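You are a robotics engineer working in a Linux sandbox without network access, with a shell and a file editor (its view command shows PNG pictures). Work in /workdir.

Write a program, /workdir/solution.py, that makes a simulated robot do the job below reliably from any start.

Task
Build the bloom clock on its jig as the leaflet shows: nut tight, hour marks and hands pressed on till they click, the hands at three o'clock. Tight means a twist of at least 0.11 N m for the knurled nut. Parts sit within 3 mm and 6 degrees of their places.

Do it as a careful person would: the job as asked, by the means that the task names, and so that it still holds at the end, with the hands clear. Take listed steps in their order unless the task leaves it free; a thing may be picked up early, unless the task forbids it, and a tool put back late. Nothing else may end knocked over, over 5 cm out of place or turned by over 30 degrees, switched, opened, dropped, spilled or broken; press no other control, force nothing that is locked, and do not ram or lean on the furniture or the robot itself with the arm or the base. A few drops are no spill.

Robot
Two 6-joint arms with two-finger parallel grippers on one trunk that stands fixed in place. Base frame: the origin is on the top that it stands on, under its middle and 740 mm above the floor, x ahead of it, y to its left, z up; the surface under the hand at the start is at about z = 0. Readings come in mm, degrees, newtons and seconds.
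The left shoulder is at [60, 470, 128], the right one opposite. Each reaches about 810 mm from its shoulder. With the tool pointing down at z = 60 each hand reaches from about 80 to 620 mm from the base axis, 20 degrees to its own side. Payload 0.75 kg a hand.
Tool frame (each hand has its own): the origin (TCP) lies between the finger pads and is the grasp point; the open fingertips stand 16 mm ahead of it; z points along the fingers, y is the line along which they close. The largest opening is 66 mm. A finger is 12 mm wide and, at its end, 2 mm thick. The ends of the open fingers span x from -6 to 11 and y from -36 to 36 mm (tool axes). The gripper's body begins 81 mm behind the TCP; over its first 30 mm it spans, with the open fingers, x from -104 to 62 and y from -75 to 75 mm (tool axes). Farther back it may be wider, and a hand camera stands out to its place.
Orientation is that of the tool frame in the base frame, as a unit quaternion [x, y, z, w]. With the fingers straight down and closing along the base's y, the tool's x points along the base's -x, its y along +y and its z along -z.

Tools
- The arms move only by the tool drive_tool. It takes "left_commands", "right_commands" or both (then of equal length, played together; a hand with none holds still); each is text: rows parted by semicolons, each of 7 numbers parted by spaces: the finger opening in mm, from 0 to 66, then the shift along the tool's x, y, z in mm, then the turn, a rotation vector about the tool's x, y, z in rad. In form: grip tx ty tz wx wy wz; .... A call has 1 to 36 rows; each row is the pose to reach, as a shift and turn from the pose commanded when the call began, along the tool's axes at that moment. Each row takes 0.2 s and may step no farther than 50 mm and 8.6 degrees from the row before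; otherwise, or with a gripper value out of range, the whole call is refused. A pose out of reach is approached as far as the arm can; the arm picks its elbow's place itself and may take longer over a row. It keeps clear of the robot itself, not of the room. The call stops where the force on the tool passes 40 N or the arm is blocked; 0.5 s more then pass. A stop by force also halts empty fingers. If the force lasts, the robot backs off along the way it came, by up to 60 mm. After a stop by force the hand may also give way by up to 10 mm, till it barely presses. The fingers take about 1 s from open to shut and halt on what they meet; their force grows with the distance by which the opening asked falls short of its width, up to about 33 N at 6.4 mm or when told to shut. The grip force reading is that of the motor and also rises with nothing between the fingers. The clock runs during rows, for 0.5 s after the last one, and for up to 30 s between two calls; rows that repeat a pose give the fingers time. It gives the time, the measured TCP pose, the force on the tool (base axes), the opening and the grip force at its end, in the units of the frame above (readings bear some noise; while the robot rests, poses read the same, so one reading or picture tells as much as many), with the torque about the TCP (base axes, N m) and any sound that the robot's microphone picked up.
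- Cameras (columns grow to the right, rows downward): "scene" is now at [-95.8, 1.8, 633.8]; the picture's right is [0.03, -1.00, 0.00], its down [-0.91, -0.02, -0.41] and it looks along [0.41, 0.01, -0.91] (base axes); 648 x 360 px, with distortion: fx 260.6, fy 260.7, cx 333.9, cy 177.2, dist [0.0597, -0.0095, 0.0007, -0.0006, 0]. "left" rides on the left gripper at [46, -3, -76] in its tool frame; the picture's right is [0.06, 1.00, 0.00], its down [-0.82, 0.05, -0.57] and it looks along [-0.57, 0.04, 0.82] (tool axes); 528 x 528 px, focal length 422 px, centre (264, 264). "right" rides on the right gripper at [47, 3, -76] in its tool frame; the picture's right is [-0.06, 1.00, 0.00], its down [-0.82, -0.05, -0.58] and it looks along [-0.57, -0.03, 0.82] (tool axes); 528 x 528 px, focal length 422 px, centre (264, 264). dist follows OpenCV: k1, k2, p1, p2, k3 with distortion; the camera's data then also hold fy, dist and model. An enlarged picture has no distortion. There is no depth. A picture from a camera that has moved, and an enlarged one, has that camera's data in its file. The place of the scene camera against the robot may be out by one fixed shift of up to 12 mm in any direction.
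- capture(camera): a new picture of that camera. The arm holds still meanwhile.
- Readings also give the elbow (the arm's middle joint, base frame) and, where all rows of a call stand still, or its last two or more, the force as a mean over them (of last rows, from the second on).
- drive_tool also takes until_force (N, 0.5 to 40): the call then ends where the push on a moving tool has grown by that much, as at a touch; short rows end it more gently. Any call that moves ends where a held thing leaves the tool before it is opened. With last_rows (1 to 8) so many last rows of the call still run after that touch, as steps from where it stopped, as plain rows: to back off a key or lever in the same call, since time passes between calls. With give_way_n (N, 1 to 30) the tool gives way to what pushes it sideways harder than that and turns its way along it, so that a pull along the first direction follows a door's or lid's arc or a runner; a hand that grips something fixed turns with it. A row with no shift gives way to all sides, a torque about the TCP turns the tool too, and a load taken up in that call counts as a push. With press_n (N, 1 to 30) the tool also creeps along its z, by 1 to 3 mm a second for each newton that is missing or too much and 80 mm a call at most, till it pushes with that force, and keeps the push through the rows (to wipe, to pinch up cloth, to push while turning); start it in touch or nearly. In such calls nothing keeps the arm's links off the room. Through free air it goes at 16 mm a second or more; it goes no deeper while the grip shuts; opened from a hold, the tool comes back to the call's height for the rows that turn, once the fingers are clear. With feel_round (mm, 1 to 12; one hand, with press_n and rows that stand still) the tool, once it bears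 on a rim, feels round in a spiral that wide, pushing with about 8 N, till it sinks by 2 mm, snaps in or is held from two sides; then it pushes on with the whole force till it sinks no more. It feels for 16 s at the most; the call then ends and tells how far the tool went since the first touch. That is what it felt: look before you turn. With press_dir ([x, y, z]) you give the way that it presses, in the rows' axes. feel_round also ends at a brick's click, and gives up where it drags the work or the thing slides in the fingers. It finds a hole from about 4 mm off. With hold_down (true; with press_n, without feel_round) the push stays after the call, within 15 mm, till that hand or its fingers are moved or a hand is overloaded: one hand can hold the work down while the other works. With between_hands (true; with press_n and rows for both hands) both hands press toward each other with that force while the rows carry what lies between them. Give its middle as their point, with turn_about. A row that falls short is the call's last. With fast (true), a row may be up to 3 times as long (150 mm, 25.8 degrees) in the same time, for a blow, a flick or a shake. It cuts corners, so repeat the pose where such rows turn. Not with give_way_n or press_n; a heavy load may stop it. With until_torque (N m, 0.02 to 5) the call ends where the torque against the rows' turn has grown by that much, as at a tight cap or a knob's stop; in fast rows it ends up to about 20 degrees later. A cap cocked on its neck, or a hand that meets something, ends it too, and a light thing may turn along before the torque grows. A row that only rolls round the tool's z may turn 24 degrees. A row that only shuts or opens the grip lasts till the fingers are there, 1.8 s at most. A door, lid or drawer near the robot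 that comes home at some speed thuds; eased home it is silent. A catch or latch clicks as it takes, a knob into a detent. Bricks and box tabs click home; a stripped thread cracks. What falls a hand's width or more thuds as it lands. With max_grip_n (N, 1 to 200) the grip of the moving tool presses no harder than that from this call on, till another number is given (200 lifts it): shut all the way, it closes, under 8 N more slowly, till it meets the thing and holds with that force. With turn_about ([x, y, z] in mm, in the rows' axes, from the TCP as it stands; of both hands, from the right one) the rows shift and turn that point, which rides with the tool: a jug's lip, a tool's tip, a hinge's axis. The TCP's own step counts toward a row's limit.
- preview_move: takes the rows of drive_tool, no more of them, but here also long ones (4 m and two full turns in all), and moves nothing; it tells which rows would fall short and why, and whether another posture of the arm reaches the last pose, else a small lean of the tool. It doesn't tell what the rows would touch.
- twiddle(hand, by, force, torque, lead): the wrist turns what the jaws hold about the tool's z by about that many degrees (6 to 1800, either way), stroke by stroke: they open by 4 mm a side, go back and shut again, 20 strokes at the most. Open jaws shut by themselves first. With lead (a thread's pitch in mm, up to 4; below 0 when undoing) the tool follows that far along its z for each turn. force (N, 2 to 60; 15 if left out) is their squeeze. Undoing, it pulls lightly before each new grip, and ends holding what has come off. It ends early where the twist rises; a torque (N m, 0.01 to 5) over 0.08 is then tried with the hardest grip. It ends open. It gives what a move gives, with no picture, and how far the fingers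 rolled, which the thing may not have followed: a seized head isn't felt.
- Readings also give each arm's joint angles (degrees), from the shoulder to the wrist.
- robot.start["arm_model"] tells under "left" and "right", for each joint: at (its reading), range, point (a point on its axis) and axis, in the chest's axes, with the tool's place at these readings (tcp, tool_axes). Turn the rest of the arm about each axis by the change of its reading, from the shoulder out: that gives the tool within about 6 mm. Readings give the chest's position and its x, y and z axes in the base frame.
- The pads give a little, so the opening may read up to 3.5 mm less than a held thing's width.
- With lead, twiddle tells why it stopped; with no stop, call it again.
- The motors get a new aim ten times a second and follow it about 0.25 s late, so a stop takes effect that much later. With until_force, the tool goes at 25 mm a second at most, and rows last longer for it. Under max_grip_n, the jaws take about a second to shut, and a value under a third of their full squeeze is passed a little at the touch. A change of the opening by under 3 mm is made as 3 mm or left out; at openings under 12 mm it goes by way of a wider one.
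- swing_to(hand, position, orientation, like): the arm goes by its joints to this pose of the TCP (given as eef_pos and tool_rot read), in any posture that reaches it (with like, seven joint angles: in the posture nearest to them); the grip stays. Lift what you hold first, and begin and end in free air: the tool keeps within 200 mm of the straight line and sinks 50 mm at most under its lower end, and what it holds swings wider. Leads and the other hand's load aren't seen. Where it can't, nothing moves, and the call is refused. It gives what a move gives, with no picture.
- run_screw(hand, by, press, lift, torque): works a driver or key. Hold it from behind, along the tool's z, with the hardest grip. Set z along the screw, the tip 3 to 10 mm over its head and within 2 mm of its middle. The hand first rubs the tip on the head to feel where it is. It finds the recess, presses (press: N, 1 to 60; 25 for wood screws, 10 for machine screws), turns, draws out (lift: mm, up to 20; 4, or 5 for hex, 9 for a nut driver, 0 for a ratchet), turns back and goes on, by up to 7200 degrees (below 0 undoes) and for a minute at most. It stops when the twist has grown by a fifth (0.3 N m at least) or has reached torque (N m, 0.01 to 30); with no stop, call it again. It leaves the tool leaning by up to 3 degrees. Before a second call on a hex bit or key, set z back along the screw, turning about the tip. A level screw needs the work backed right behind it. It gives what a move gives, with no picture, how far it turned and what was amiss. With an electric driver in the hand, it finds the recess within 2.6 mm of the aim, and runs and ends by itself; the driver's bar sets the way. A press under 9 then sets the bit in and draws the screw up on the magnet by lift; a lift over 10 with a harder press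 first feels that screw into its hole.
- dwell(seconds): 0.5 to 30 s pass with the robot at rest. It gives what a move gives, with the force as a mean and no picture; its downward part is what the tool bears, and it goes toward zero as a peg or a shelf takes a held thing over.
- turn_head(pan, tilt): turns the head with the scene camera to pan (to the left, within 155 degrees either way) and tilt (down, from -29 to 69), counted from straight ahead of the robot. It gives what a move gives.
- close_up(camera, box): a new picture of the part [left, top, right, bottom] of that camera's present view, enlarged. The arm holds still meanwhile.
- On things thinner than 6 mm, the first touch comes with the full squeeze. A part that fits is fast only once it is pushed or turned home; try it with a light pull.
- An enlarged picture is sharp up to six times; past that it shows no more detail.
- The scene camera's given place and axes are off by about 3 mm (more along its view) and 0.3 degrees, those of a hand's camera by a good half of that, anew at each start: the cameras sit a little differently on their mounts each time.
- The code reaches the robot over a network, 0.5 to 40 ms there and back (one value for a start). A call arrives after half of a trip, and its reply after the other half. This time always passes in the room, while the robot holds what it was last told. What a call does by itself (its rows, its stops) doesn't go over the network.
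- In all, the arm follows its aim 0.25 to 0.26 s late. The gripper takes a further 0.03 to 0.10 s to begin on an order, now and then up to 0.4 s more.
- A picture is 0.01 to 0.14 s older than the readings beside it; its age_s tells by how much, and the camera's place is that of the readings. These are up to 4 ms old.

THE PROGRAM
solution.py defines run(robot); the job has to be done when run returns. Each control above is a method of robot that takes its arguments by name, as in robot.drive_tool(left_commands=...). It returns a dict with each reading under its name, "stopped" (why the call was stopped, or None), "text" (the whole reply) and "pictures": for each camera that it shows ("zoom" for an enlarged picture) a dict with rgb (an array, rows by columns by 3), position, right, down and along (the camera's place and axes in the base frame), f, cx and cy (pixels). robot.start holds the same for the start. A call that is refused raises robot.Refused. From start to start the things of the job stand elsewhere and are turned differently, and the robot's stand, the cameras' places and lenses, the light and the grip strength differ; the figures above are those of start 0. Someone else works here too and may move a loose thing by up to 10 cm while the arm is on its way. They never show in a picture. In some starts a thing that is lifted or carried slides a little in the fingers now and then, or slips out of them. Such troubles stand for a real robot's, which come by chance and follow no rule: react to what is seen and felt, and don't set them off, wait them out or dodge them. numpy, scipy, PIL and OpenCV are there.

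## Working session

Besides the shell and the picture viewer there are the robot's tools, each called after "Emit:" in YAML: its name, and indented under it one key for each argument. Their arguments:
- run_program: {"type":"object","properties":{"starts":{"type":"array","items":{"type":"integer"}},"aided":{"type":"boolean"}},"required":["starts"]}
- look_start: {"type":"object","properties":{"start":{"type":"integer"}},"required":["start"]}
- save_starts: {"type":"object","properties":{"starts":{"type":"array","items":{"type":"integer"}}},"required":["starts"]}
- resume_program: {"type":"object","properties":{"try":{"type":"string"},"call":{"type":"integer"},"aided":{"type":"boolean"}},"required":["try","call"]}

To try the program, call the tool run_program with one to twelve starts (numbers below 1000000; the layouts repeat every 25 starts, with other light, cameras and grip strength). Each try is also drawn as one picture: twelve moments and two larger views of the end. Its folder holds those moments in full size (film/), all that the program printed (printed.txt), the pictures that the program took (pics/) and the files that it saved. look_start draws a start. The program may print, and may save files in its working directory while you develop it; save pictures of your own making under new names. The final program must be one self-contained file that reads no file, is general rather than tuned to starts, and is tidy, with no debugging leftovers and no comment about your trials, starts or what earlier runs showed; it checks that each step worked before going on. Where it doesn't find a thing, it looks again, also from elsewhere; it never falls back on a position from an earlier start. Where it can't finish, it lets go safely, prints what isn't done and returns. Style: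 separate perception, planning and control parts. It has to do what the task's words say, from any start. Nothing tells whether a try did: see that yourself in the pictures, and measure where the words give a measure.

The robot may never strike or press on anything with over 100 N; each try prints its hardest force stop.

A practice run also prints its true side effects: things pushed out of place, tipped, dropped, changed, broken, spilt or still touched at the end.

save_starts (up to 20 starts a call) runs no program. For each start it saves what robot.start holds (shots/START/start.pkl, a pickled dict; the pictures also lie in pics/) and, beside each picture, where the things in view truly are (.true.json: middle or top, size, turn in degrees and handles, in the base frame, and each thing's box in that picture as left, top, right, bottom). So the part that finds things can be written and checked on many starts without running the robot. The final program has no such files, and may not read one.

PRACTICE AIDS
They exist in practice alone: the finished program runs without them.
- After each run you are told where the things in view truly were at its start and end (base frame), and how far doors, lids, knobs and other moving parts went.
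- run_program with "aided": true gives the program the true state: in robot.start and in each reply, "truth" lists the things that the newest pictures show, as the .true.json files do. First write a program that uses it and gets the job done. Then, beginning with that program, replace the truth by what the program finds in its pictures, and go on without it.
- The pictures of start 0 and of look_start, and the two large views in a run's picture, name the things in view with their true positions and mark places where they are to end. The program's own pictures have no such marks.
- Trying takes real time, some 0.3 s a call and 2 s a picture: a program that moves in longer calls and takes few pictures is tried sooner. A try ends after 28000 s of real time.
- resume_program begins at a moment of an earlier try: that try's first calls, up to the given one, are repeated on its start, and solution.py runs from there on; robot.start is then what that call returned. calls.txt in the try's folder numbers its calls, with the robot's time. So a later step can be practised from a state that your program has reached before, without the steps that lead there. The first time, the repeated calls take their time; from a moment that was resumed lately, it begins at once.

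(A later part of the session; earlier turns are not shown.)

```bash
cd /workdir; cat src/a_head.py src/b_dims.py src/c_geometry.py src/d_view.py
```

```text
"""Builds the bloom clock on its jig.

Lengths are in mm, angles in degrees, forces in N. Poses are 4 x 4 matrices in the base frame.
The parts of this file: dimensions, geometry, perception, calibration, planning, control, the job.
"""
from collections import namedtuple
from contextlib import suppress
from functools import lru_cache, partial
from itertools import product

import cv2
import numpy as np
from scipy.optimize import least_squares
from scipy.spatial.transform import Rotation

# ======================================================================================
# Dimensions of the robot and of the kit
# ======================================================================================

SHOULDER = {"left": np.array([60.0, 470.0, 128.0]), "right": np.array([60.0, -470.0, 128.0])}
JOINT_SENSE = {"left": np.array([-1, 1, 1, -1, 1, -1]), "right": np.ones(6)}
UPPER_ARM = np.array([59.55, 0.0, 300.0])
FOREARM = 300.0
WRIST_TO_TCP = 200.0
# The ranges in which the joints are used; the elbow and the wrist always stay bent.
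JOINT_LOW = np.array([-120, -90, 56, -110, 20, -172])
JOINT_HIGH = np.array([150, 66, 168, 110, 120, 172])
WIDE_OPEN = 66.0
CAMERA_PLACE = {"left": np.array([46.44, -2.77, -76.1]), "right": np.array([46.44, 2.77, -76.1])}
FINGERTIP_Z = 16.0
FINGERTIPS = np.array([3.45, 0.0, FINGERTIP_Z])
# Sections of a finger: height over its end, least and most x, inner and outer y beyond half the opening.
FINGER = np.array([[0, -1.6, 8.5, -0.2, 1.2], [70, -28, 27, 7, 30], [92, -20, 20, 7, 30]])
# The rest of a hand as boxes in its tool frame: rail, camera, bracket, wrist.
HAND_BOXES = [((-42, -78, -105), (30, 78, -74)), ((20, -14, -102), (62, 14, -74)),
              ((-106, -31, -148), (-30, 31, -92)), ((-45, -33, -235), (35, 33, -100))]
LINK_RADIUS = 40.0

# The part of the table on which the kit may lie.
BENCH_LOW, BENCH_HIGH = np.array([-10.0, -610.0]), np.array([680.0, 330.0])
LEAFLET_HALF_WIDTH, LEAFLET_HEIGHT, LEAFLET_LEAN = 215.0, 270.0, 33.0
BOARD_HALF, BOARD_TOP = (57.0, 92.5), 12.0
BOARD_POST = np.array([0.0, -74.5, 0.0])

# The jig's frame lies on the table under its middle, with x toward twelve o'clock.
JIG_RADIUS, JIG_TOP = 95.0, 12.0
JIG_SCREWS = np.array([[0, 62.1, 13.0], [0, -62.1, 13.0]])
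POST_CIRCLE, POST_RADIUS, POST_TOP = 84.0, 5.0, 58.8
NEST_OUTER, NEST_INNER, NEST_GAP, NEST_FLOOR, NEST_TOP = 33.9, 28.75, 14.2, 40.0, 48.5

FACE_RADIUS = 90.0
FACE_THICKNESS = 6.0
FACE_REST_RADIUS, FACE_REST_TOP = 70.0, 45.0
# The face's frame lies in its painted side, with x toward twelve o'clock.
HOUR_HOLES = np.array([[74 * np.cos(hour * np.pi / 6), -74 * np.sin(hour * np.pi / 6), 0] for hour in range(12)])
RING_RADII = {"large mark": (4.4, 6.0), "small mark": (2.9, 4.5)}
HOUR_SIZE = ["small mark" if hour % 3 else "large mark" for hour in range(12)]

# How pink the painting is near the rim, every half hour from twelve on, as on the leaflet.
PINKNESS = np.array([0, 0, 1, 1, 1, 1, 1, 8, 3, 3, 7, 9, 7, 0, 1, 0, 2, 4, 6, 3, 0, 1, 0, 0])

# A part's frame lies in the middle of its foot, with z up its axis; a clock hand points along x.
Part = namedtuple("Part", "kind frame")
# The round pieces of each part, as (radius, height) of their edges from the foot up.
PIECES = {
    "small mark": [[(1.7, 0), (2.7, 1), (2.7, 5)], [(6.5, 5), (6.5, 12.8), (5.3, 14)]],
    "large mark": [[(3.2, 0), (4.2, 1), (4.2, 5)], [(9.5, 5), (9.5, 12.8), (8.3, 14)]],
    "washer": [[(12.7, 0), (13, 0.3), (13, 2.7), (12.7, 3)]],
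    "nut": [[(11, 0), (11, 9)]],
    "hour hand": [[(7, 0), (7, 7.7), (6.7, 8)]],
    "minute hand": [[(7, 0), (7, 7.7), (6.7, 8)]],
    "movement": [[(4, 16), (4, 32.7), (3, 34.7)], [(2.5, 34.7), (2.5, 42.6), (1.9, 43.3)], [(1.5, 43.3), (1.5, 49.3), (0.9, 50)]],
}
BORE = {"washer": 4.45, "nut": 4.4, "hour hand": 2.75, "minute hand": 1.7}
BLADE_LENGTH = {"hour hand": 48.0, "minute hand": 68.0}
BLADE_HALF_WIDTH = {"hour hand": 5.5, "minute hand": 4.25}
MARKS = ("small mark", "large mark")
ROUND = (*MARKS, "washer", "nut")
# Where a part is gripped: its width there, the height of that piece's middle, how far down the fingertips
# may reach, and the squeeze.
Grip = namedtuple("Grip", "width middle lowest squeeze")
GRIPS = {"small mark": Grip(13, 9.5, 6.8, 200), "large mark": Grip(19, 9.5, 6.8, 200), "washer": Grip(26, 1.5, 0.7, 6),
         "nut": Grip(22, 4.5, 2.2, 200), "hour hand": Grip(14, 4, 2.6, 200), "minute hand": Grip(14, 4, 2.6, 200),
         "movement": Grip(8, 25, 20, 200)}
CASE_HALF, CASE_TOP = 28.0, 16.0
MARK_PIN = 5.0
# How far over its seat a part first comes level with what it goes into or onto.
THREADING = {"small mark": 5.0, "large mark": 5.0, "movement": 8.5, "washer": 34.0, "nut": 25.0, "hour hand": 15.0, "minute hand": 7.0}
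WASHER_REST = 21.0



# ======================================================================================
# Geometry and arm kinematics
# ======================================================================================

UP = np.array([0.0, 0.0, 1.0])
TOOL_DOWN = np.diag([-1.0, 1.0, -1.0])


class Trouble(Exception):
    """A step did not work out."""


def rot_x(degrees):
    c, s = np.cos(np.radians(degrees)), np.sin(np.radians(degrees))
    return np.array([[1, 0, 0], [0, c, -s], [0, s, c]])


def rot_y(degrees):
    c, s = np.cos(np.radians(degrees)), np.sin(np.radians(degrees))
    return np.array([[c, 0, s], [0, 1, 0], [-s, 0, c]])


def rot_z(degrees):
    c, s = np.cos(np.radians(degrees)), np.sin(np.radians(degrees))
    return np.array([[c, -s, 0], [s, c, 0], [0, 0, 1]])


def pose(position=(0, 0, 0), rotation=None):
    matrix = np.eye(4)
    matrix[:3, 3] = position
    if rotation is not None:
        matrix[:3, :3] = rotation
    return matrix


def inverse(frame):
    return pose(-frame[:3, 3] @ frame[:3, :3], frame[:3, :3].T)


def apply(frame, points):
    return np.asarray(points, float) @ frame[:3, :3].T + frame[:3, 3]


def shifted(frame, shift):
    return pose(frame[:3, 3] + shift, frame[:3, :3])


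def nudge(vector):
    """The pose given by three shifts and a rotation vector in degrees."""
    return pose(vector[:3], cv2.Rodrigues(np.radians(np.asarray(vector[3:], float)))[0])


def turn_vector(rotation):
    return np.degrees(Rotation.from_matrix(rotation).as_rotvec())


def unit(vector):
    return vector / np.maximum(np.linalg.norm(vector, axis=-1, keepdims=True), 1e-9)


def wrap(degrees, period=360.0):
    return (degrees + period / 2) % period - period / 2


def heading(vector):
    return np.degrees(np.arctan2(vector[1], vector[0]))


def angle_between(a, b):
    return np.degrees(np.arccos(np.clip(unit(np.asarray(a, float)) @ unit(np.asarray(b, float)), -1, 1)))


def swing_onto(a, b):
    """The least rotation that takes direction a to direction b."""
    return nudge(np.r_[0, 0, 0, unit(np.cross(a, b)) * angle_between(a, b)])[:3, :3]


def flat_distance(a, b):
    return float(np.hypot(a[0] - b[0], a[1] - b[1]))


def circle(radius, height=0.0, count=48):
    angles = np.arange(count) * 2 * np.pi / count
    return np.c_[radius * np.cos(angles), radius * np.sin(angles), np.full(count, height)]


def box_corners(low, high):
    return np.array(list(product(*zip(low, high))), float)


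def middle_of(part):
    return apply(part.frame, GRIPS[part.kind].middle * UP)


def blend(start, end, share):
    """The pose that lies this share of the straight way from start to end."""
    turn = turn_vector(start[:3, :3].T @ end[:3, :3])
    return shifted(start @ nudge(np.r_[0, 0, 0, turn * share]), (end[:3, 3] - start[:3, 3]) * share)


def arm_chain(base, joints):
    """Elbow, wrist and tool pose for six joint angles; an arm's base is the fixed frame at its shoulder."""
    waist = base[:3, :3] @ rot_z(joints[0])
    elbow = base[:3, 3] + waist @ rot_y(joints[1]) @ UPPER_ARM
    forearm = waist @ rot_y(joints[1] + joints[2])
    wrist = elbow + FOREARM * forearm[:, 2]
    tool = forearm @ rot_z(joints[3]) @ rot_y(joints[4]) @ rot_z(joints[5])
    return elbow, wrist, pose(wrist + WRIST_TO_TCP * tool[:, 2], tool)


def tool_pose(base, joints):
    return arm_chain(base, joints)[2]


def joints_for(base, tool):
    """The joint angles, elbow up and wrist bent down, that reach a tool pose; None if it is too far away."""
    tool = inverse(base) @ tool
    wrist = tool[:3, 3] - WRIST_TO_TCP * tool[:3, 2]
    upper, span = np.linalg.norm(UPPER_ARM), np.linalg.norm(wrist)
    if not abs(upper - FOREARM) < span < upper + FOREARM:
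        return None
    crank = np.degrees(np.arctan2(UPPER_ARM[0], UPPER_ARM[2]))
    at_shoulder = np.degrees(np.arccos((upper ** 2 + span ** 2 - FOREARM ** 2) / (2 * upper * span)))
    at_elbow = np.degrees(np.arccos((upper ** 2 + FOREARM ** 2 - span ** 2) / (2 * upper * FOREARM)))
    arm = [heading(wrist), angle_between(wrist, UP) - at_shoulder - crank, 180 - at_elbow + crank]
    hand = (rot_z(arm[0]) @ rot_y(arm[1] + arm[2])).T @ tool[:3, :3]
    return np.array(arm + [heading(hand[:, 2]), angle_between(hand[:, 2], UP), heading([-hand[2, 0], hand[2, 1]])])


def joint_axes(base, joints):
    """A point on each joint's axis, and each axis."""
    elbow, wrist, tool = arm_chain(base, joints)
    waist = base[:3, :3] @ rot_z(joints[0])
    forearm = waist @ rot_y(joints[1] + joints[2]) @ rot_z(joints[3])
    points = np.array([base[:3, 3], base[:3, 3], elbow, wrist, wrist, wrist])
    return points, np.array([waist[:, 2], waist[:, 1], waist[:, 1], forearm[:, 2], forearm[:, 1], tool[:3, 2]])


def joint_torques(base, joints, point, force):
    """What a force at a point of the hand does to each joint, in N m."""
    points, axes = joint_axes(base, joints)
    return (np.cross(point - points, force) * axes).sum(1) / 1000


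def levers(base, joints):
    """How far, in metres, the weight of the forearm and hand lies from each joint, as that joint feels it."""
    elbow, wrist, tool = arm_chain(base, joints)
    at_hand = joint_torques(base, joints, wrist + 100 * tool[:3, 2], -UP)
    return at_hand + joint_torques(base, joints, (elbow + wrist) / 2, -UP) * [0, 1, 1, 0, 0, 0]


def tool_turn(yaw, pitch=0.0):
    """Fingers down, the camera looking toward a heading; a pitch over 0 raises the camera's side."""
    return rot_z(yaw) @ TOOL_DOWN @ rot_y(pitch)

# ======================================================================================
# Perception: pictures
# ======================================================================================

def stated_frame(picture):
    """The camera pose that comes with a picture."""
    axes = np.c_[picture["right"], picture["down"], picture["along"]]
    return pose(picture["position"], Rotation.from_matrix(axes).as_matrix())


class View:
    """A picture together with the pose of its camera."""

    def __init__(self, picture, frame):
        self.rgb = np.asarray(picture["rgb"], np.float32)
        self.size = np.array(self.rgb.shape[1::-1])
        self.focal = np.array([picture["f"], picture.get("fy", picture["f"])], float)
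        self.centre = np.array([picture["cx"], picture["cy"]], float)
        self.lens = picture.get("dist")
        self.stated = stated_frame(picture)
        self.frame = frame
        self.covers = []
        self.channels = {}

    @property
    def eye(self):
        return self.frame[:3, 3]

    def depth(self, points):
        return (np.asarray(points, float) - self.eye) @ self.frame[:3, 2]

    def scale(self, point):
        """Pixels per mm at a point."""
        return self.focal[0] / max(self.depth(point), 1.0)

    def project(self, points):
        local = (np.asarray(points, float) - self.eye) @ self.frame[:3, :3]
        flat = local[..., :2] / np.maximum(local[..., 2:], 1.0)
        if self.lens is not None:
            square = np.minimum((flat ** 2).sum(-1, keepdims=True), 4.0)
            flat = flat * (1 + self.lens[0] * square + self.lens[1] * square ** 2)
        return flat * self.focal + self.centre

    def shows(self, pixels, margin=0.0):
        return np.all((pixels > margin) & (pixels < self.size - margin), axis=-1)

    def hidden(self, points, covers=None):
        """Which points lie within the outline of a convex body: by default of a finger or what else is in the way."""
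        pixels, result = self.project(points), np.zeros(len(points), bool)
        for corners in self.covers if covers is None else covers:
            hull = cv2.convexHull(self.project(corners).astype(np.float32))[:, 0]
            sides = np.roll(hull, -1, 0) - hull
            result |= np.all(((pixels[:, None] - hull) * sides[:, ::-1] * [-1, 1]).sum(2) > 0, axis=1)
        return result

    def ray(self, pixels):
        flat = (np.asarray(pixels, float) - self.centre) / self.focal
        return unit(np.concatenate([flat, np.ones_like(flat[..., :1])], -1)) @ self.frame[:3, :3].T

    def on_plane(self, pixels, height):
        ray = self.ray(pixels)
        return self.eye + ray * (height - self.eye[2]) / ray[..., 2:]

    def sample(self, image, pixels, border=cv2.BORDER_REPLICATE):
        """Values of an image at a two-dimensional array of pixels."""
        pixels = np.clip(pixels - 0.5, -1e4, 1e4).astype(np.float32)
        return cv2.remap(image, pixels[..., 0], pixels[..., 1], cv2.INTER_LINEAR, borderMode=border)

    def flatten(self, image, frame, half, per_mm):
        """An image as it lies in the xy plane of a frame: rows along x, columns along y."""
        steps = np.arange(-round(half * per_mm), round(half * per_mm) + 1) / per_mm
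        x, y = np.meshgrid(steps, steps, indexing="ij")
        shrink = self.scale(frame[:3, 3]) / per_mm
        if shrink > 1.5:
            image = cv2.GaussianBlur(image, (0, 0), 0.4 * shrink)
        return self.sample(image, self.project(apply(frame, np.stack([x, y, 0 * x], -1))), cv2.BORDER_CONSTANT)

    def channel(self, *weights):
        """A weighted sum of red, green and blue."""
        if weights not in self.channels:
            self.channels[weights] = self.rgb @ np.array(weights, np.float32)
        return self.channels[weights]


def finger_covers(opening, margin=0.5):
    """The corners of both fingers in the tool frame, a little enlarged."""
    corners = np.concatenate([box_corners((least - margin, inner - margin, FINGERTIP_Z - height + margin),
                                          (most + margin, outer + margin, FINGERTIP_Z - height + margin))
                              for height, least, most, inner, outer in FINGER[:2]]) + [0, opening / 2, 0]
    return [corners, corners * [1, -1, 1]]


def peak(scores):
    """Where an array is highest, counted from its middle to a part of a cell, and how high."""
    row, column = np.unravel_index(np.argmax(scores), scores.shape)
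    place = np.array([row, column], float)
    for axis, line, index in ((0, scores[:, column], row), (1, scores[row], column)):
        if 0 < index < len(line) - 1:
            before, at, after = line[index - 1:index + 2]
            place[axis] += 0.5 * (before - after) / min(before - 2 * at + after, -1e-9)
    return place - (np.array(scores.shape) - 1) / 2, float(scores[row, column])


def brightness(view):
    return view.channel(0.33, 0.34, 0.33)


def darkness(view):
    return view.channel(-0.33, -0.34, -0.33)


def woodness(view):
    return view.channel(1, 0, -1.1)


def goldness(view):
    return view.channel(0, 1, -1.55)


def redness(view):
    return view.channel(1, -1.6, 0)


def tealness(view):
    return view.channel(-1.3, 0.7, 0.3)


def yellow_share(view):
    """Near 0 on the table, about 0.5 on wood and over 0.7 on gold."""
    return 1 - (view.rgb[..., 2] + 2) / (view.rgb[..., 0] + 2)


def table_colour(rgb):
    """The colour of what is grey in a picture that is mostly table."""
    pixels = np.asarray(rgb, np.float32)[::4, ::4].reshape(-1, 3)
    pixels = pixels[pixels.min(1) > 0.6 * np.percentile(pixels[pixels > 0], 70)]
    return np.median(pixels[pixels.min(1) > 0.72 * pixels.max(1)], 0)


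def ring_kernel(inner, outer, surround, per_mm):
    """Responds to a ring that is brighter than the band round it."""
    steps = np.arange(-int((outer + surround + 1) * per_mm), int((outer + surround + 1) * per_mm) + 1) / per_mm
    radius = np.hypot(*np.meshgrid(steps, steps))

    def band(low, high):
        weight = np.clip((radius - low) * per_mm + 0.5, 0, 1) * np.clip((high - radius) * per_mm + 0.5, 0, 1)
        return weight / weight.sum()

    return (band(inner, outer) - band(outer, outer + surround)).astype(np.float32)


def box_kernel(half, surround, turn, per_mm, front_only=False):
    """Responds to a turned rectangle that is brighter than the band round it, or than that before and beside it."""
    reach = int((np.hypot(*half) + 1.5 * surround) * per_mm)
    x, y = np.meshgrid(*[np.arange(-reach, reach + 1) / per_mm] * 2, indexing="ij")
    along, across, _ = np.moveaxis(np.stack([x, y, 0 * x], -1) @ rot_z(turn), -1, 0)
    outside = np.maximum(np.abs(along) - half[0], np.abs(across) - half[1])
    inner, outer = (np.clip((edge - outside) * per_mm + 0.5, 0, 1) for edge in (0, surround))
    band = (outer - inner) * ((along < half[0]) | (not front_only))
    return (inner / inner.sum() - band / band.sum()).astype(np.float32)


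def overhead(views, low, high, per_mm):
    """Joins pictures from one place into one that looks straight down on the table, whose grey is made 100."""
    eye, size = views[0].eye, ((np.asarray(high) - low) * per_mm).astype(int)
    picture = {"position": eye, "right": [0, -1, 0], "down": [-1, 0, 0], "along": -UP, "f": per_mm * eye[2],
               "cx": (high[1] - eye[1]) * per_mm, "cy": (high[0] - eye[0]) * per_mm, "rgb": np.zeros((*size, 3))}
    joined = View(picture, stated_frame(picture))

    def to_pixels(view):
        lens = [[view.focal[0], 0, view.centre[0] - 0.5], [0, view.focal[1], view.centre[1] - 0.5], [0, 0, 1]]
        return lens @ view.frame[:3, :3].T

    for view in views:
        warp, shape = to_pixels(joined) @ np.linalg.inv(to_pixels(view)), tuple(size[::-1].tolist())
        inside = cv2.warpPerspective(np.pad(np.ones(view.size[::-1] - 8, np.uint8), 4), warp, shape, flags=cv2.INTER_NEAREST)
        joined.rgb[inside > 0] = cv2.warpPerspective(view.rgb, warp, shape)[inside > 0]
    joined.rgb *= 100 / table_colour(joined.rgb)
    return joined
```

```bash
cd /workdir; cat src/d_zedges.py src/e_face.py src/f_survey.py
```

```text
# ======================================================================================
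# Perception: fitting outlines to edges
# ======================================================================================
# An outline is a function of a view and a frame. It lists pairs of an image and of the edges to be seen in it.
# An edge is a point and a direction in that frame. A one-channel image is brighter on an edge's left.

LEAST_STEP = 4.0


def polygon_edges(corners, step, closed=True):
    """Edges at even steps along a polygon."""
    corners = np.asarray(corners, float)
    if closed:
        corners = np.r_[corners, corners[:1]]
    sides = np.diff(corners, axis=0)
    lengths = np.linalg.norm(sides, axis=1)
    ends, count = np.cumsum(lengths), max(3, int(lengths.sum() / step))
    places = (np.arange(count) + 0.5) * ends[-1] / count
    side = np.searchsorted(ends, places)
    return np.stack([corners[side + 1] - unit(sides[side]) * (ends[side] - places)[:, None], unit(sides[side])], 1)


def circle_edges(radius, height, count=32, hole=False):
    return np.stack([circle(radius, height, count), circle(1.0, 0.0, count) @ rot_z(90 if hole else -90)], 1)


def silhouette_edges(view, frame, corners, step, behind=()):
    """The edges that bound a convex body in a picture, but for those within the outline of other bodies."""
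    pixels = view.project(apply(frame, corners)).astype(np.float32)
    edges = polygon_edges(corners[cv2.convexHull(pixels, clockwise=True, returnPoints=False).ravel()], step)
    return clear_of(view, frame, edges, behind)


def clear_of(view, frame, edges, bodies):
    return edges[~view.hidden(apply(frame, edges[:, 0]), [apply(frame, body) for body in bodies])]


def edges_in_sight(view, frame, edges):
    """Those edges that can be seen, with their pixels and their normals in the picture."""
    points = apply(frame, edges[:, 0])
    pixels = view.project(points)
    along = unit(view.project(points + 0.01 * edges[:, 1] @ frame[:3, :3].T) - pixels)
    shown = view.shows(pixels, 3) & ~view.hidden(points)
    return edges[shown], pixels[shown], (along[:, ::-1] * [-1, 1])[shown]


def step_across(before, after):
    return np.linalg.norm(before - after, axis=2) if before.ndim == 3 else before - after


def search_outline(view, outline, frame, reach, grain=0.6):
    """Shifts a frame across the line of sight to where most of its outline meets a step; gives it and that share."""
    scale, steps = view.scale(frame[:3, 3]), np.arange(-int(reach / grain), int(reach / grain) + 1) * grain
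    shifts = np.stack(np.meshgrid(steps, steps, indexing="ij"), -1).reshape(-1, 1, 2) * scale
    heights = []
    for image, edges in outline(view, frame):
        _, pixels, normals = edges_in_sight(view, frame, edges)
        if len(pixels):
            heights.append(step_across(*(view.sample(image, pixels + shifts + side * grain * scale * normals) for side in (-1, 1))))
    if not heights:
        return frame, 0.0
    place, share = peak(np.tanh(np.concatenate(heights, 1) / 16).mean(1).reshape(len(steps), -1))
    pixel = view.project(frame[:3, 3]) + place * grain * scale
    return pose(view.eye + view.ray(pixel) * np.linalg.norm(frame[:3, 3] - view.eye), frame[:3, :3]), share


def sharpest_steps(view, image, pixels, normals, span):
    """Looks across edges, this many pixels either way, for the sharpest step: gives its pixel and its height."""
    steps = np.arange(-14, 15) * span / 12
    lines = pixels[:, None] + steps[:, None] * normals[:, None]
    along = (normals[:, ::-1] * [1, -1])[:, None]
    profiles = np.mean([view.sample(image, lines + aside * along) for aside in (-2, -1, 0, 1, 2)], 0)
    falls = step_across(profiles[:, :-3] + profiles[:, 1:-2], profiles[:, 2:-1] + profiles[:, 3:])
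    middles = (steps[:-3] + steps[3:]) / 2
    best = 1 + np.argmax((falls * (1 - 0.4 * (middles / span) ** 2))[:, 1:-1], axis=1)
    before, at, after = (falls[np.arange(len(best)), best + side] for side in (-1, 0, 1))
    fine = np.clip(0.5 * (before - after) / np.minimum(before - 2 * at + after, -1e-9), -1, 1)
    return pixels + (middles[best] + fine * span / 12)[:, None] * normals, at


def fit_outline(views, outline, frame, spreads, reaches=(1.2, 0.6, 0.3)):
    """Moves a thing's frame till its outline lies on the edges in the pictures.

    The spreads tell how far it may shift along each axis of the base frame, and turn about each of its own.
    Gives the frame and the share of the outline in sight that was met.
    """
    free, spreads = np.flatnonzero(spreads), np.asarray(spreads, float)
    expected, change = frame, np.zeros(6)

    def changed(values):
        change[free] = values
        return pose(expected[:3, 3] + change[:3], expected[:3, :3] @ nudge(change)[:3, :3])

    for reach in reaches:
        seen, in_sight = [], 0
        for view in views:
            scale = view.scale(frame[:3, 3])
            for image, edges in outline(view, frame):
                edges, pixels, normals = edges_in_sight(view, frame, edges)
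                if len(edges):
                    found, heights = sharpest_steps(view, image, pixels, normals, max(reach * scale, 3.0))
                    clear = heights > LEAST_STEP
                    seen.append((view, edges[clear, 0], found[clear], normals[clear] / max(reach * scale / 5, 0.5)))
                    in_sight += len(edges)
        if sum(len(points) for _, points, _, _ in seen) < 10:
            return frame, 0.0

        def misses(values):
            moved = changed(values)
            across = np.concatenate([((view.project(apply(moved, points)) - found) * weights).sum(1)
                                     for view, points, found, weights in seen])
            return np.r_[np.sign(across) * np.sqrt(np.log1p(across ** 2)), 1.5 * values / spreads[free]]

        fit = least_squares(misses, change[free], method="lm", max_nfev=12 * (len(free) + 1))
        frame = changed(fit.x)
    return frame, float((np.abs(fit.fun[:-len(free)]) < 1.6).sum() / in_sight)

# ======================================================================================
# Perception: the painted face
# ======================================================================================

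def ring_image(view):
    return view.channel(0, 1.25, -1)


def search_face(view, guess, reach, variants):
    """Tries variants of a guessed pose, each shifted within reach; gives that at which most hour rings show."""
    per_mm, margin = 1.5, int(reach * 1.5)
    flat = view.flatten(ring_image(view), guess, reach + 100, per_mm)
    answers = {}
    for size, radii in RING_RADII.items():
        answer = np.clip(cv2.filter2D(flat, -1, ring_kernel(*radii, 1.3, per_mm)), -5, 20)
        answers[size] = cv2.GaussianBlur(cv2.dilate(answer, np.ones((3, 3))), (0, 0), 1.0)
    eye, best = apply(inverse(guess), view.eye), (-np.inf,)
    for variant in variants:
        rays = apply(inverse(guess) @ variant, HOUR_HOLES) - eye
        cells = np.round(per_mm * np.clip(eye - rays * eye[2] / rays[:, 2:], -99, 99)[:, :2]).astype(int) + len(flat) // 2
        total = sum(answers[size][row - margin:row + margin + 1, column - margin:column + margin + 1]
                    for size, (row, column) in zip(HOUR_SIZE, cells))
        place, score = peak(total)
        if score > best[0]:
            best = (score, shifted(variant, guess[:3, :2] @ place / per_mm))
    return best[1]


def face_variants(view, guess, turns, tilts=(0,), scales=(1,)):
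    """A guessed pose turned about its axis, tilted toward the camera, and moved along the line of sight."""
    sight = guess[:3, 3] - view.eye
    across = unit(np.cross(sight, UP))
    return [pose(view.eye + scale * sight, nudge(np.r_[0, 0, 0, tilt * across])[:3, :3] @ guess[:3, :3] @ rot_z(turn))
            for turn in turns for tilt in tilts for scale in scales]


def find_rings(view, face, hours, reach):
    """Pixels and strengths of the hour rings, each within reach of where the face's pose puts it."""
    image, pixels, strengths = ring_image(view), [], []
    per_mm = 4.0
    if view.scale(face[:3, 3]) > 1.5 * per_mm:
        per_mm = view.scale(face[:3, 3]) / 1.4
    for hour in hours:
        kernel = ring_kernel(*RING_RADII[HOUR_SIZE[hour]], 1.3, per_mm)
        hole = face @ pose(HOUR_HOLES[hour])
        patch = view.flatten(image, hole, len(kernel) // 2 / per_mm + reach, per_mm)
        place, strength = peak(cv2.matchTemplate(patch, kernel, cv2.TM_CCORR))
        pixels.append(view.project(apply(hole, [*place / per_mm, 0])))
        strengths.append(strength if view.shows(pixels[-1], 7 * view.scale(hole[:3, 3])) and not view.hidden(apply(hole, circle(5, 0, 6))).any() else 0.0)
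    return np.array(pixels), np.array(strengths)


def fit_face(view, face, least=6, reaches=(5, 2, 1)):
    """The face's pose from its hour rings, given a guess within a few mm; None if too few show."""
    hours = np.arange(12)
    for reach in reaches:
        pixels, strengths = find_rings(view, face, hours, reach)
        clear = strengths > max(10.0, 0.55 * np.sort(strengths)[-4])
        if clear.sum() < least:
            return None
        scale = view.scale(face[:3, 3])

        def misses(change):
            return (view.project(apply(face @ nudge(change), HOUR_HOLES[clear])) - pixels[clear]).ravel() / scale

        fit = least_squares(misses, np.zeros(6), loss="cauchy", f_scale=0.08 * reach ** 1.5)
        face = face @ nudge(fit.x)
    return face if (np.hypot(*fit.fun.reshape(-1, 2).T) < 0.3).sum() >= least else None


def face_upright(view, face):
    """Turns the face's frame by quarters till its x points to twelve, by the pink in the painting."""
    angles = -3.0 * (np.arange(120) - 2)
    points = np.array([[rot_z(angle)[:, 0] * radius for angle in angles] for radius in (62, 65, 83, 86)])
    pink = view.sample(view.channel(1, 0, -1), view.project(apply(face, points))).mean(0).reshape(24, 5).mean(1)
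    likeness = [np.corrcoef(np.roll(pink, -6 * quarter), PINKNESS)[0, 1] for quarter in range(4)]
    return face @ pose(rotation=rot_z(-90 * int(np.argmax(likeness)))) if max(likeness) > 0.5 else None


def spot_face(view, around, reach):
    """The middle of the face's ring of purple paint, to about a centimetre."""
    middle, per_mm = pose(around), 0.5
    red, green, blue = np.moveaxis(view.flatten(view.rgb, middle, reach + FACE_RADIUS, per_mm), -1, 0)
    paint = ((red > 1.3 * green + 3) & (blue > 1.15 * green + 2)).astype(np.float32)
    place, score = peak(cv2.filter2D(paint, -1, ring_kernel(55, FACE_RADIUS, 15, per_mm)))
    return apply(middle, [*place / per_mm, 0]) if score > 0.2 else None



# ======================================================================================
# Perception: finding things roughly, in an overhead picture in which the table's grey is 100
# ======================================================================================

BENCH_MIDDLE, BENCH_REACH = (BENCH_LOW + BENCH_HIGH) / 2, (BENCH_HIGH - BENCH_LOW).max() / 2


def best_match(view, image, height, kernels, per_mm, middle=BENCH_MIDDLE, reach=BENCH_REACH):
    """The level frame at which one of these kernels, listed by their turn, fits an image best, and how well."""
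    rim = max(len(kernel) for kernel in kernels.values()) // 2
    flat = view.flatten(image.astype(np.float32), pose([*middle[:2], height]), reach + rim / per_mm, per_mm)
    matches = {turn: peak(cv2.matchTemplate(flat, kernel, cv2.TM_CCORR)) for turn, kernel in kernels.items()}
    turn = max(matches, key=lambda turn: matches[turn][1])
    return pose([*middle[:2] + matches[turn][0] / per_mm, 0], rot_z(turn)), matches[turn][1]


def patches(view, mask, least, most):
    """The pixels of each patch in a mask whose area on the table lies between these, in square mm."""
    count, labels, stats, _ = cv2.connectedComponentsWithStats(mask.astype(np.uint8))
    for label in range(1, count):
        left, top, width, height, size = stats[label]
        if least < size / view.scale(view.on_plane([left, top], 0)) ** 2 < most:
            yield np.argwhere(labels[top:top + height, left:left + width] == label)[:, ::-1] + [left + 0.5, top + 0.5]


def values_at(image, pixels):
    return image[pixels[:, 1].astype(int), pixels[:, 0].astype(int)]


def tidied(mask, gaps, specks=1):
    """A mask with its narrow gaps filled and its narrow specks taken away; both widths are in pixels."""
    closed = cv2.morphologyEx(mask.astype(np.uint8), cv2.MORPH_CLOSE, cv2.getStructuringElement(cv2.MORPH_ELLIPSE, (gaps, gaps)))
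    return cv2.morphologyEx(closed, cv2.MORPH_OPEN, cv2.getStructuringElement(cv2.MORPH_ELLIPSE, (specks, specks)))


def wood_mask(view):
    return (yellow_share(view) > 0.25) & (view.rgb[..., 1] > 0.6 * view.rgb[..., 0])


def gold_mask(view):
    red, green, _ = np.moveaxis(view.rgb, -1, 0)
    share = yellow_share(view)
    return ((share > 0.61) | (share > 0.3) & (red > 190)) & (green > 0.5 * red)


def find_leaflet(view):
    """The frame in the middle of the leaflet's foot, with x pointing behind it, by its white margin."""
    kernels = {turn: box_kernel((5, LEAFLET_HALF_WIDTH), 12, turn, 0.4, front_only=True) for turn in range(-24, 25)}
    frame, score = best_match(view, np.clip(view.rgb.min(2) - 95, 0, 30), 0, kernels, 0.4)
    return frame @ pose([-10, 0, 0]) if score > 8 else None


def find_jig(view):
    """The jig's frame, by its round base and its two screws."""
    wood = wood_mask(view)
    frame, score = best_match(view, wood, JIG_TOP, {0: ring_kernel(0, JIG_RADIUS, 12, 0.5)}, 0.5)
    matches = [best_match(view, ~wood, screw[2], {0: ring_kernel(0, 4, 4, 2)}, 2, screw, 18) for screw in apply(frame, JIG_SCREWS)]
    left, right = (screw[:3, 3] for screw, _ in matches)
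    if min(score, *(strength for _, strength in matches)) < 0.4 or abs(flat_distance(left, right) - 2 * JIG_SCREWS[0, 1]) > 6:
        return None
    return pose((left + right) / 2, rot_z(heading(left - right) - 90))


def find_board(view, jig):
    """The frame of the board on which some of the parts are laid out."""
    wood = (yellow_share(view) > 0.25).astype(np.float32)
    cv2.fillConvexPoly(wood, view.project(apply(jig, circle(JIG_RADIUS + 3, JIG_TOP))).astype(np.int32), 0)
    kernels = {turn: box_kernel(np.add(BOARD_HALF, 3), 10, turn, 0.3) for turn in range(-42, 43, 3)}
    frame, score = best_match(view, wood, BOARD_TOP / 2, kernels, 0.3)
    if score < 0.55:
        return None
    corners = box_corners((-BOARD_HALF[0], -BOARD_HALF[1], 0), (*BOARD_HALF, BOARD_TOP))
    image = 100 * yellow_share(view).clip(0, 0.42)
    return fit_outline([view], lambda view, frame: [(image, silhouette_edges(view, frame, corners, 6))],
                       frame, (5, 5, 0, 0, 0, 3), (8, 4, 2))[0]


def find_movement(view, bench):
    """Gold with a dark square case round it."""
    dark = (brightness(view) < 62) & (view.rgb.min(2) > 0.65 * view.rgb.max(2))
    gold = tidied(gold_mask(view), 5)
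    kernels = {turn: box_kernel((CASE_HALF + 2, CASE_HALF + 2), 10, turn, 0.5) for turn in range(-45, 45, 5)}
    cases = []
    for pixels in patches(view, gold, 25, 400):
        foot = bench.foot_under(view, pixels.mean(0), 25)
        if view.flatten(dark.astype(np.float32), pose(foot + CASE_TOP * UP), 20, 0.5).mean() > 0.55:
            cases.append((*best_match(view, dark | gold, foot[2] + CASE_TOP / 2, kernels, 0.5, foot, 14), foot[2]))
    return [Part("movement", shifted(frame, height * UP)) for frame, score, height in cases if score > 0.4][:1]


def find_marks(view, bench):
    """Gold patches, the largest first, each taken to stand upright."""
    sized = []
    for pixels in patches(view, tidied(gold_mask(view), 5, 7), 75, 900):
        foot = bench.foot_under(view, pixels.mean(0), 9)
        if bench.on_board(foot, 8):
            foot = view.on_plane(pixels.mean(0), BOARD_TOP - MARK_PIN + 9) - 9 * UP
        slant = flat_distance(foot, view.eye) / view.eye[2]
        sized.append((len(pixels) / view.scale(foot) ** 2 / (195 + 130 * slant), foot))
    return [Part("large mark" if size > 1 else "small mark", pose(foot)) for size, foot in sorted(sized, key=lambda item: -item[0])]


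def find_washer(view, bench):
    washers = []
    for pixels in patches(view, (redness(view) > 20) & (yellow_share(view) > 0.62), 250, 900):
        foot = view.on_plane(pixels.mean(0), WASHER_REST + 1.5) - 1.5 * UP
        if bench.board is None or flat_distance(foot, apply(bench.board, BOARD_POST)) > 12:
            foot = bench.foot_under(view, pixels.mean(0), 1.5)
        washers.append(Part("washer", pose(foot)))
    return washers


def find_hands(view, bench):
    """Teal patches: the hub is where one is thickest, the tip lies farthest from it."""
    mask, hands = (tealness(view) > 22) & (view.rgb[..., 0] < 0.5 * view.rgb[..., 1]), []
    thickness = cv2.distanceTransform(tidied(mask, 13), cv2.DIST_L2, 5)
    for pixels in patches(view, mask, 220, 1100):
        depth = values_at(thickness, pixels)
        hub = bench.foot_under(view, pixels[depth > 0.8 * depth.max()].mean(0), 4)
        reaches = view.on_plane(pixels, hub[2] + 1) - hub
        tip = reaches[np.argmax(np.linalg.norm(reaches, axis=1))]
        kind = min(BLADE_LENGTH, key=lambda kind: abs(BLADE_LENGTH[kind] - 2 - np.linalg.norm(tip)))
        hands.append(Part(kind, pose(hub, rot_z(heading(tip)))))
    return hands


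def find_nut(view, bench):
    """Dark bores with an even grey ring round them, the clearest first."""
    per_mm, light = view.scale(np.zeros(3)), brightness(view)
    grey = (view.rgb.min(2) > 0.75 * view.rgb.max(2)) & (light > 62)
    ring, bore = (np.maximum(ring_kernel(*radii, 1, per_mm), 0) for radii in ((5.5, 9.5), (0, 3.4)))
    shade = cv2.filter2D(light, -1, bore) / (cv2.filter2D(light, -1, ring) + 1)
    likely = (shade < 0.5) & (cv2.filter2D(grey.astype(np.float32), -1, ring) > 0.9)
    spots = sorted(patches(view, likely, 0, 60), key=lambda pixels: values_at(shade, pixels).min())
    return [Part("nut", pose(bench.foot_under(view, pixels.mean(0), 9))) for pixels in spots]


def find_parts(view, bench):
    """All that looks like a part of the kit and lies where one can."""
    cases = find_movement(view, bench)
    others = [part for find in (find_marks, find_washer, find_hands, find_nut) for part in find(view, bench)
              if not any(flat_distance(part.frame[:3, 3], case.frame[:3, 3]) < 1.2 * CASE_HALF for case in cases)]
    return [part for part in cases + others if bench.may_lie_at(part.frame[:3, 3])]
```

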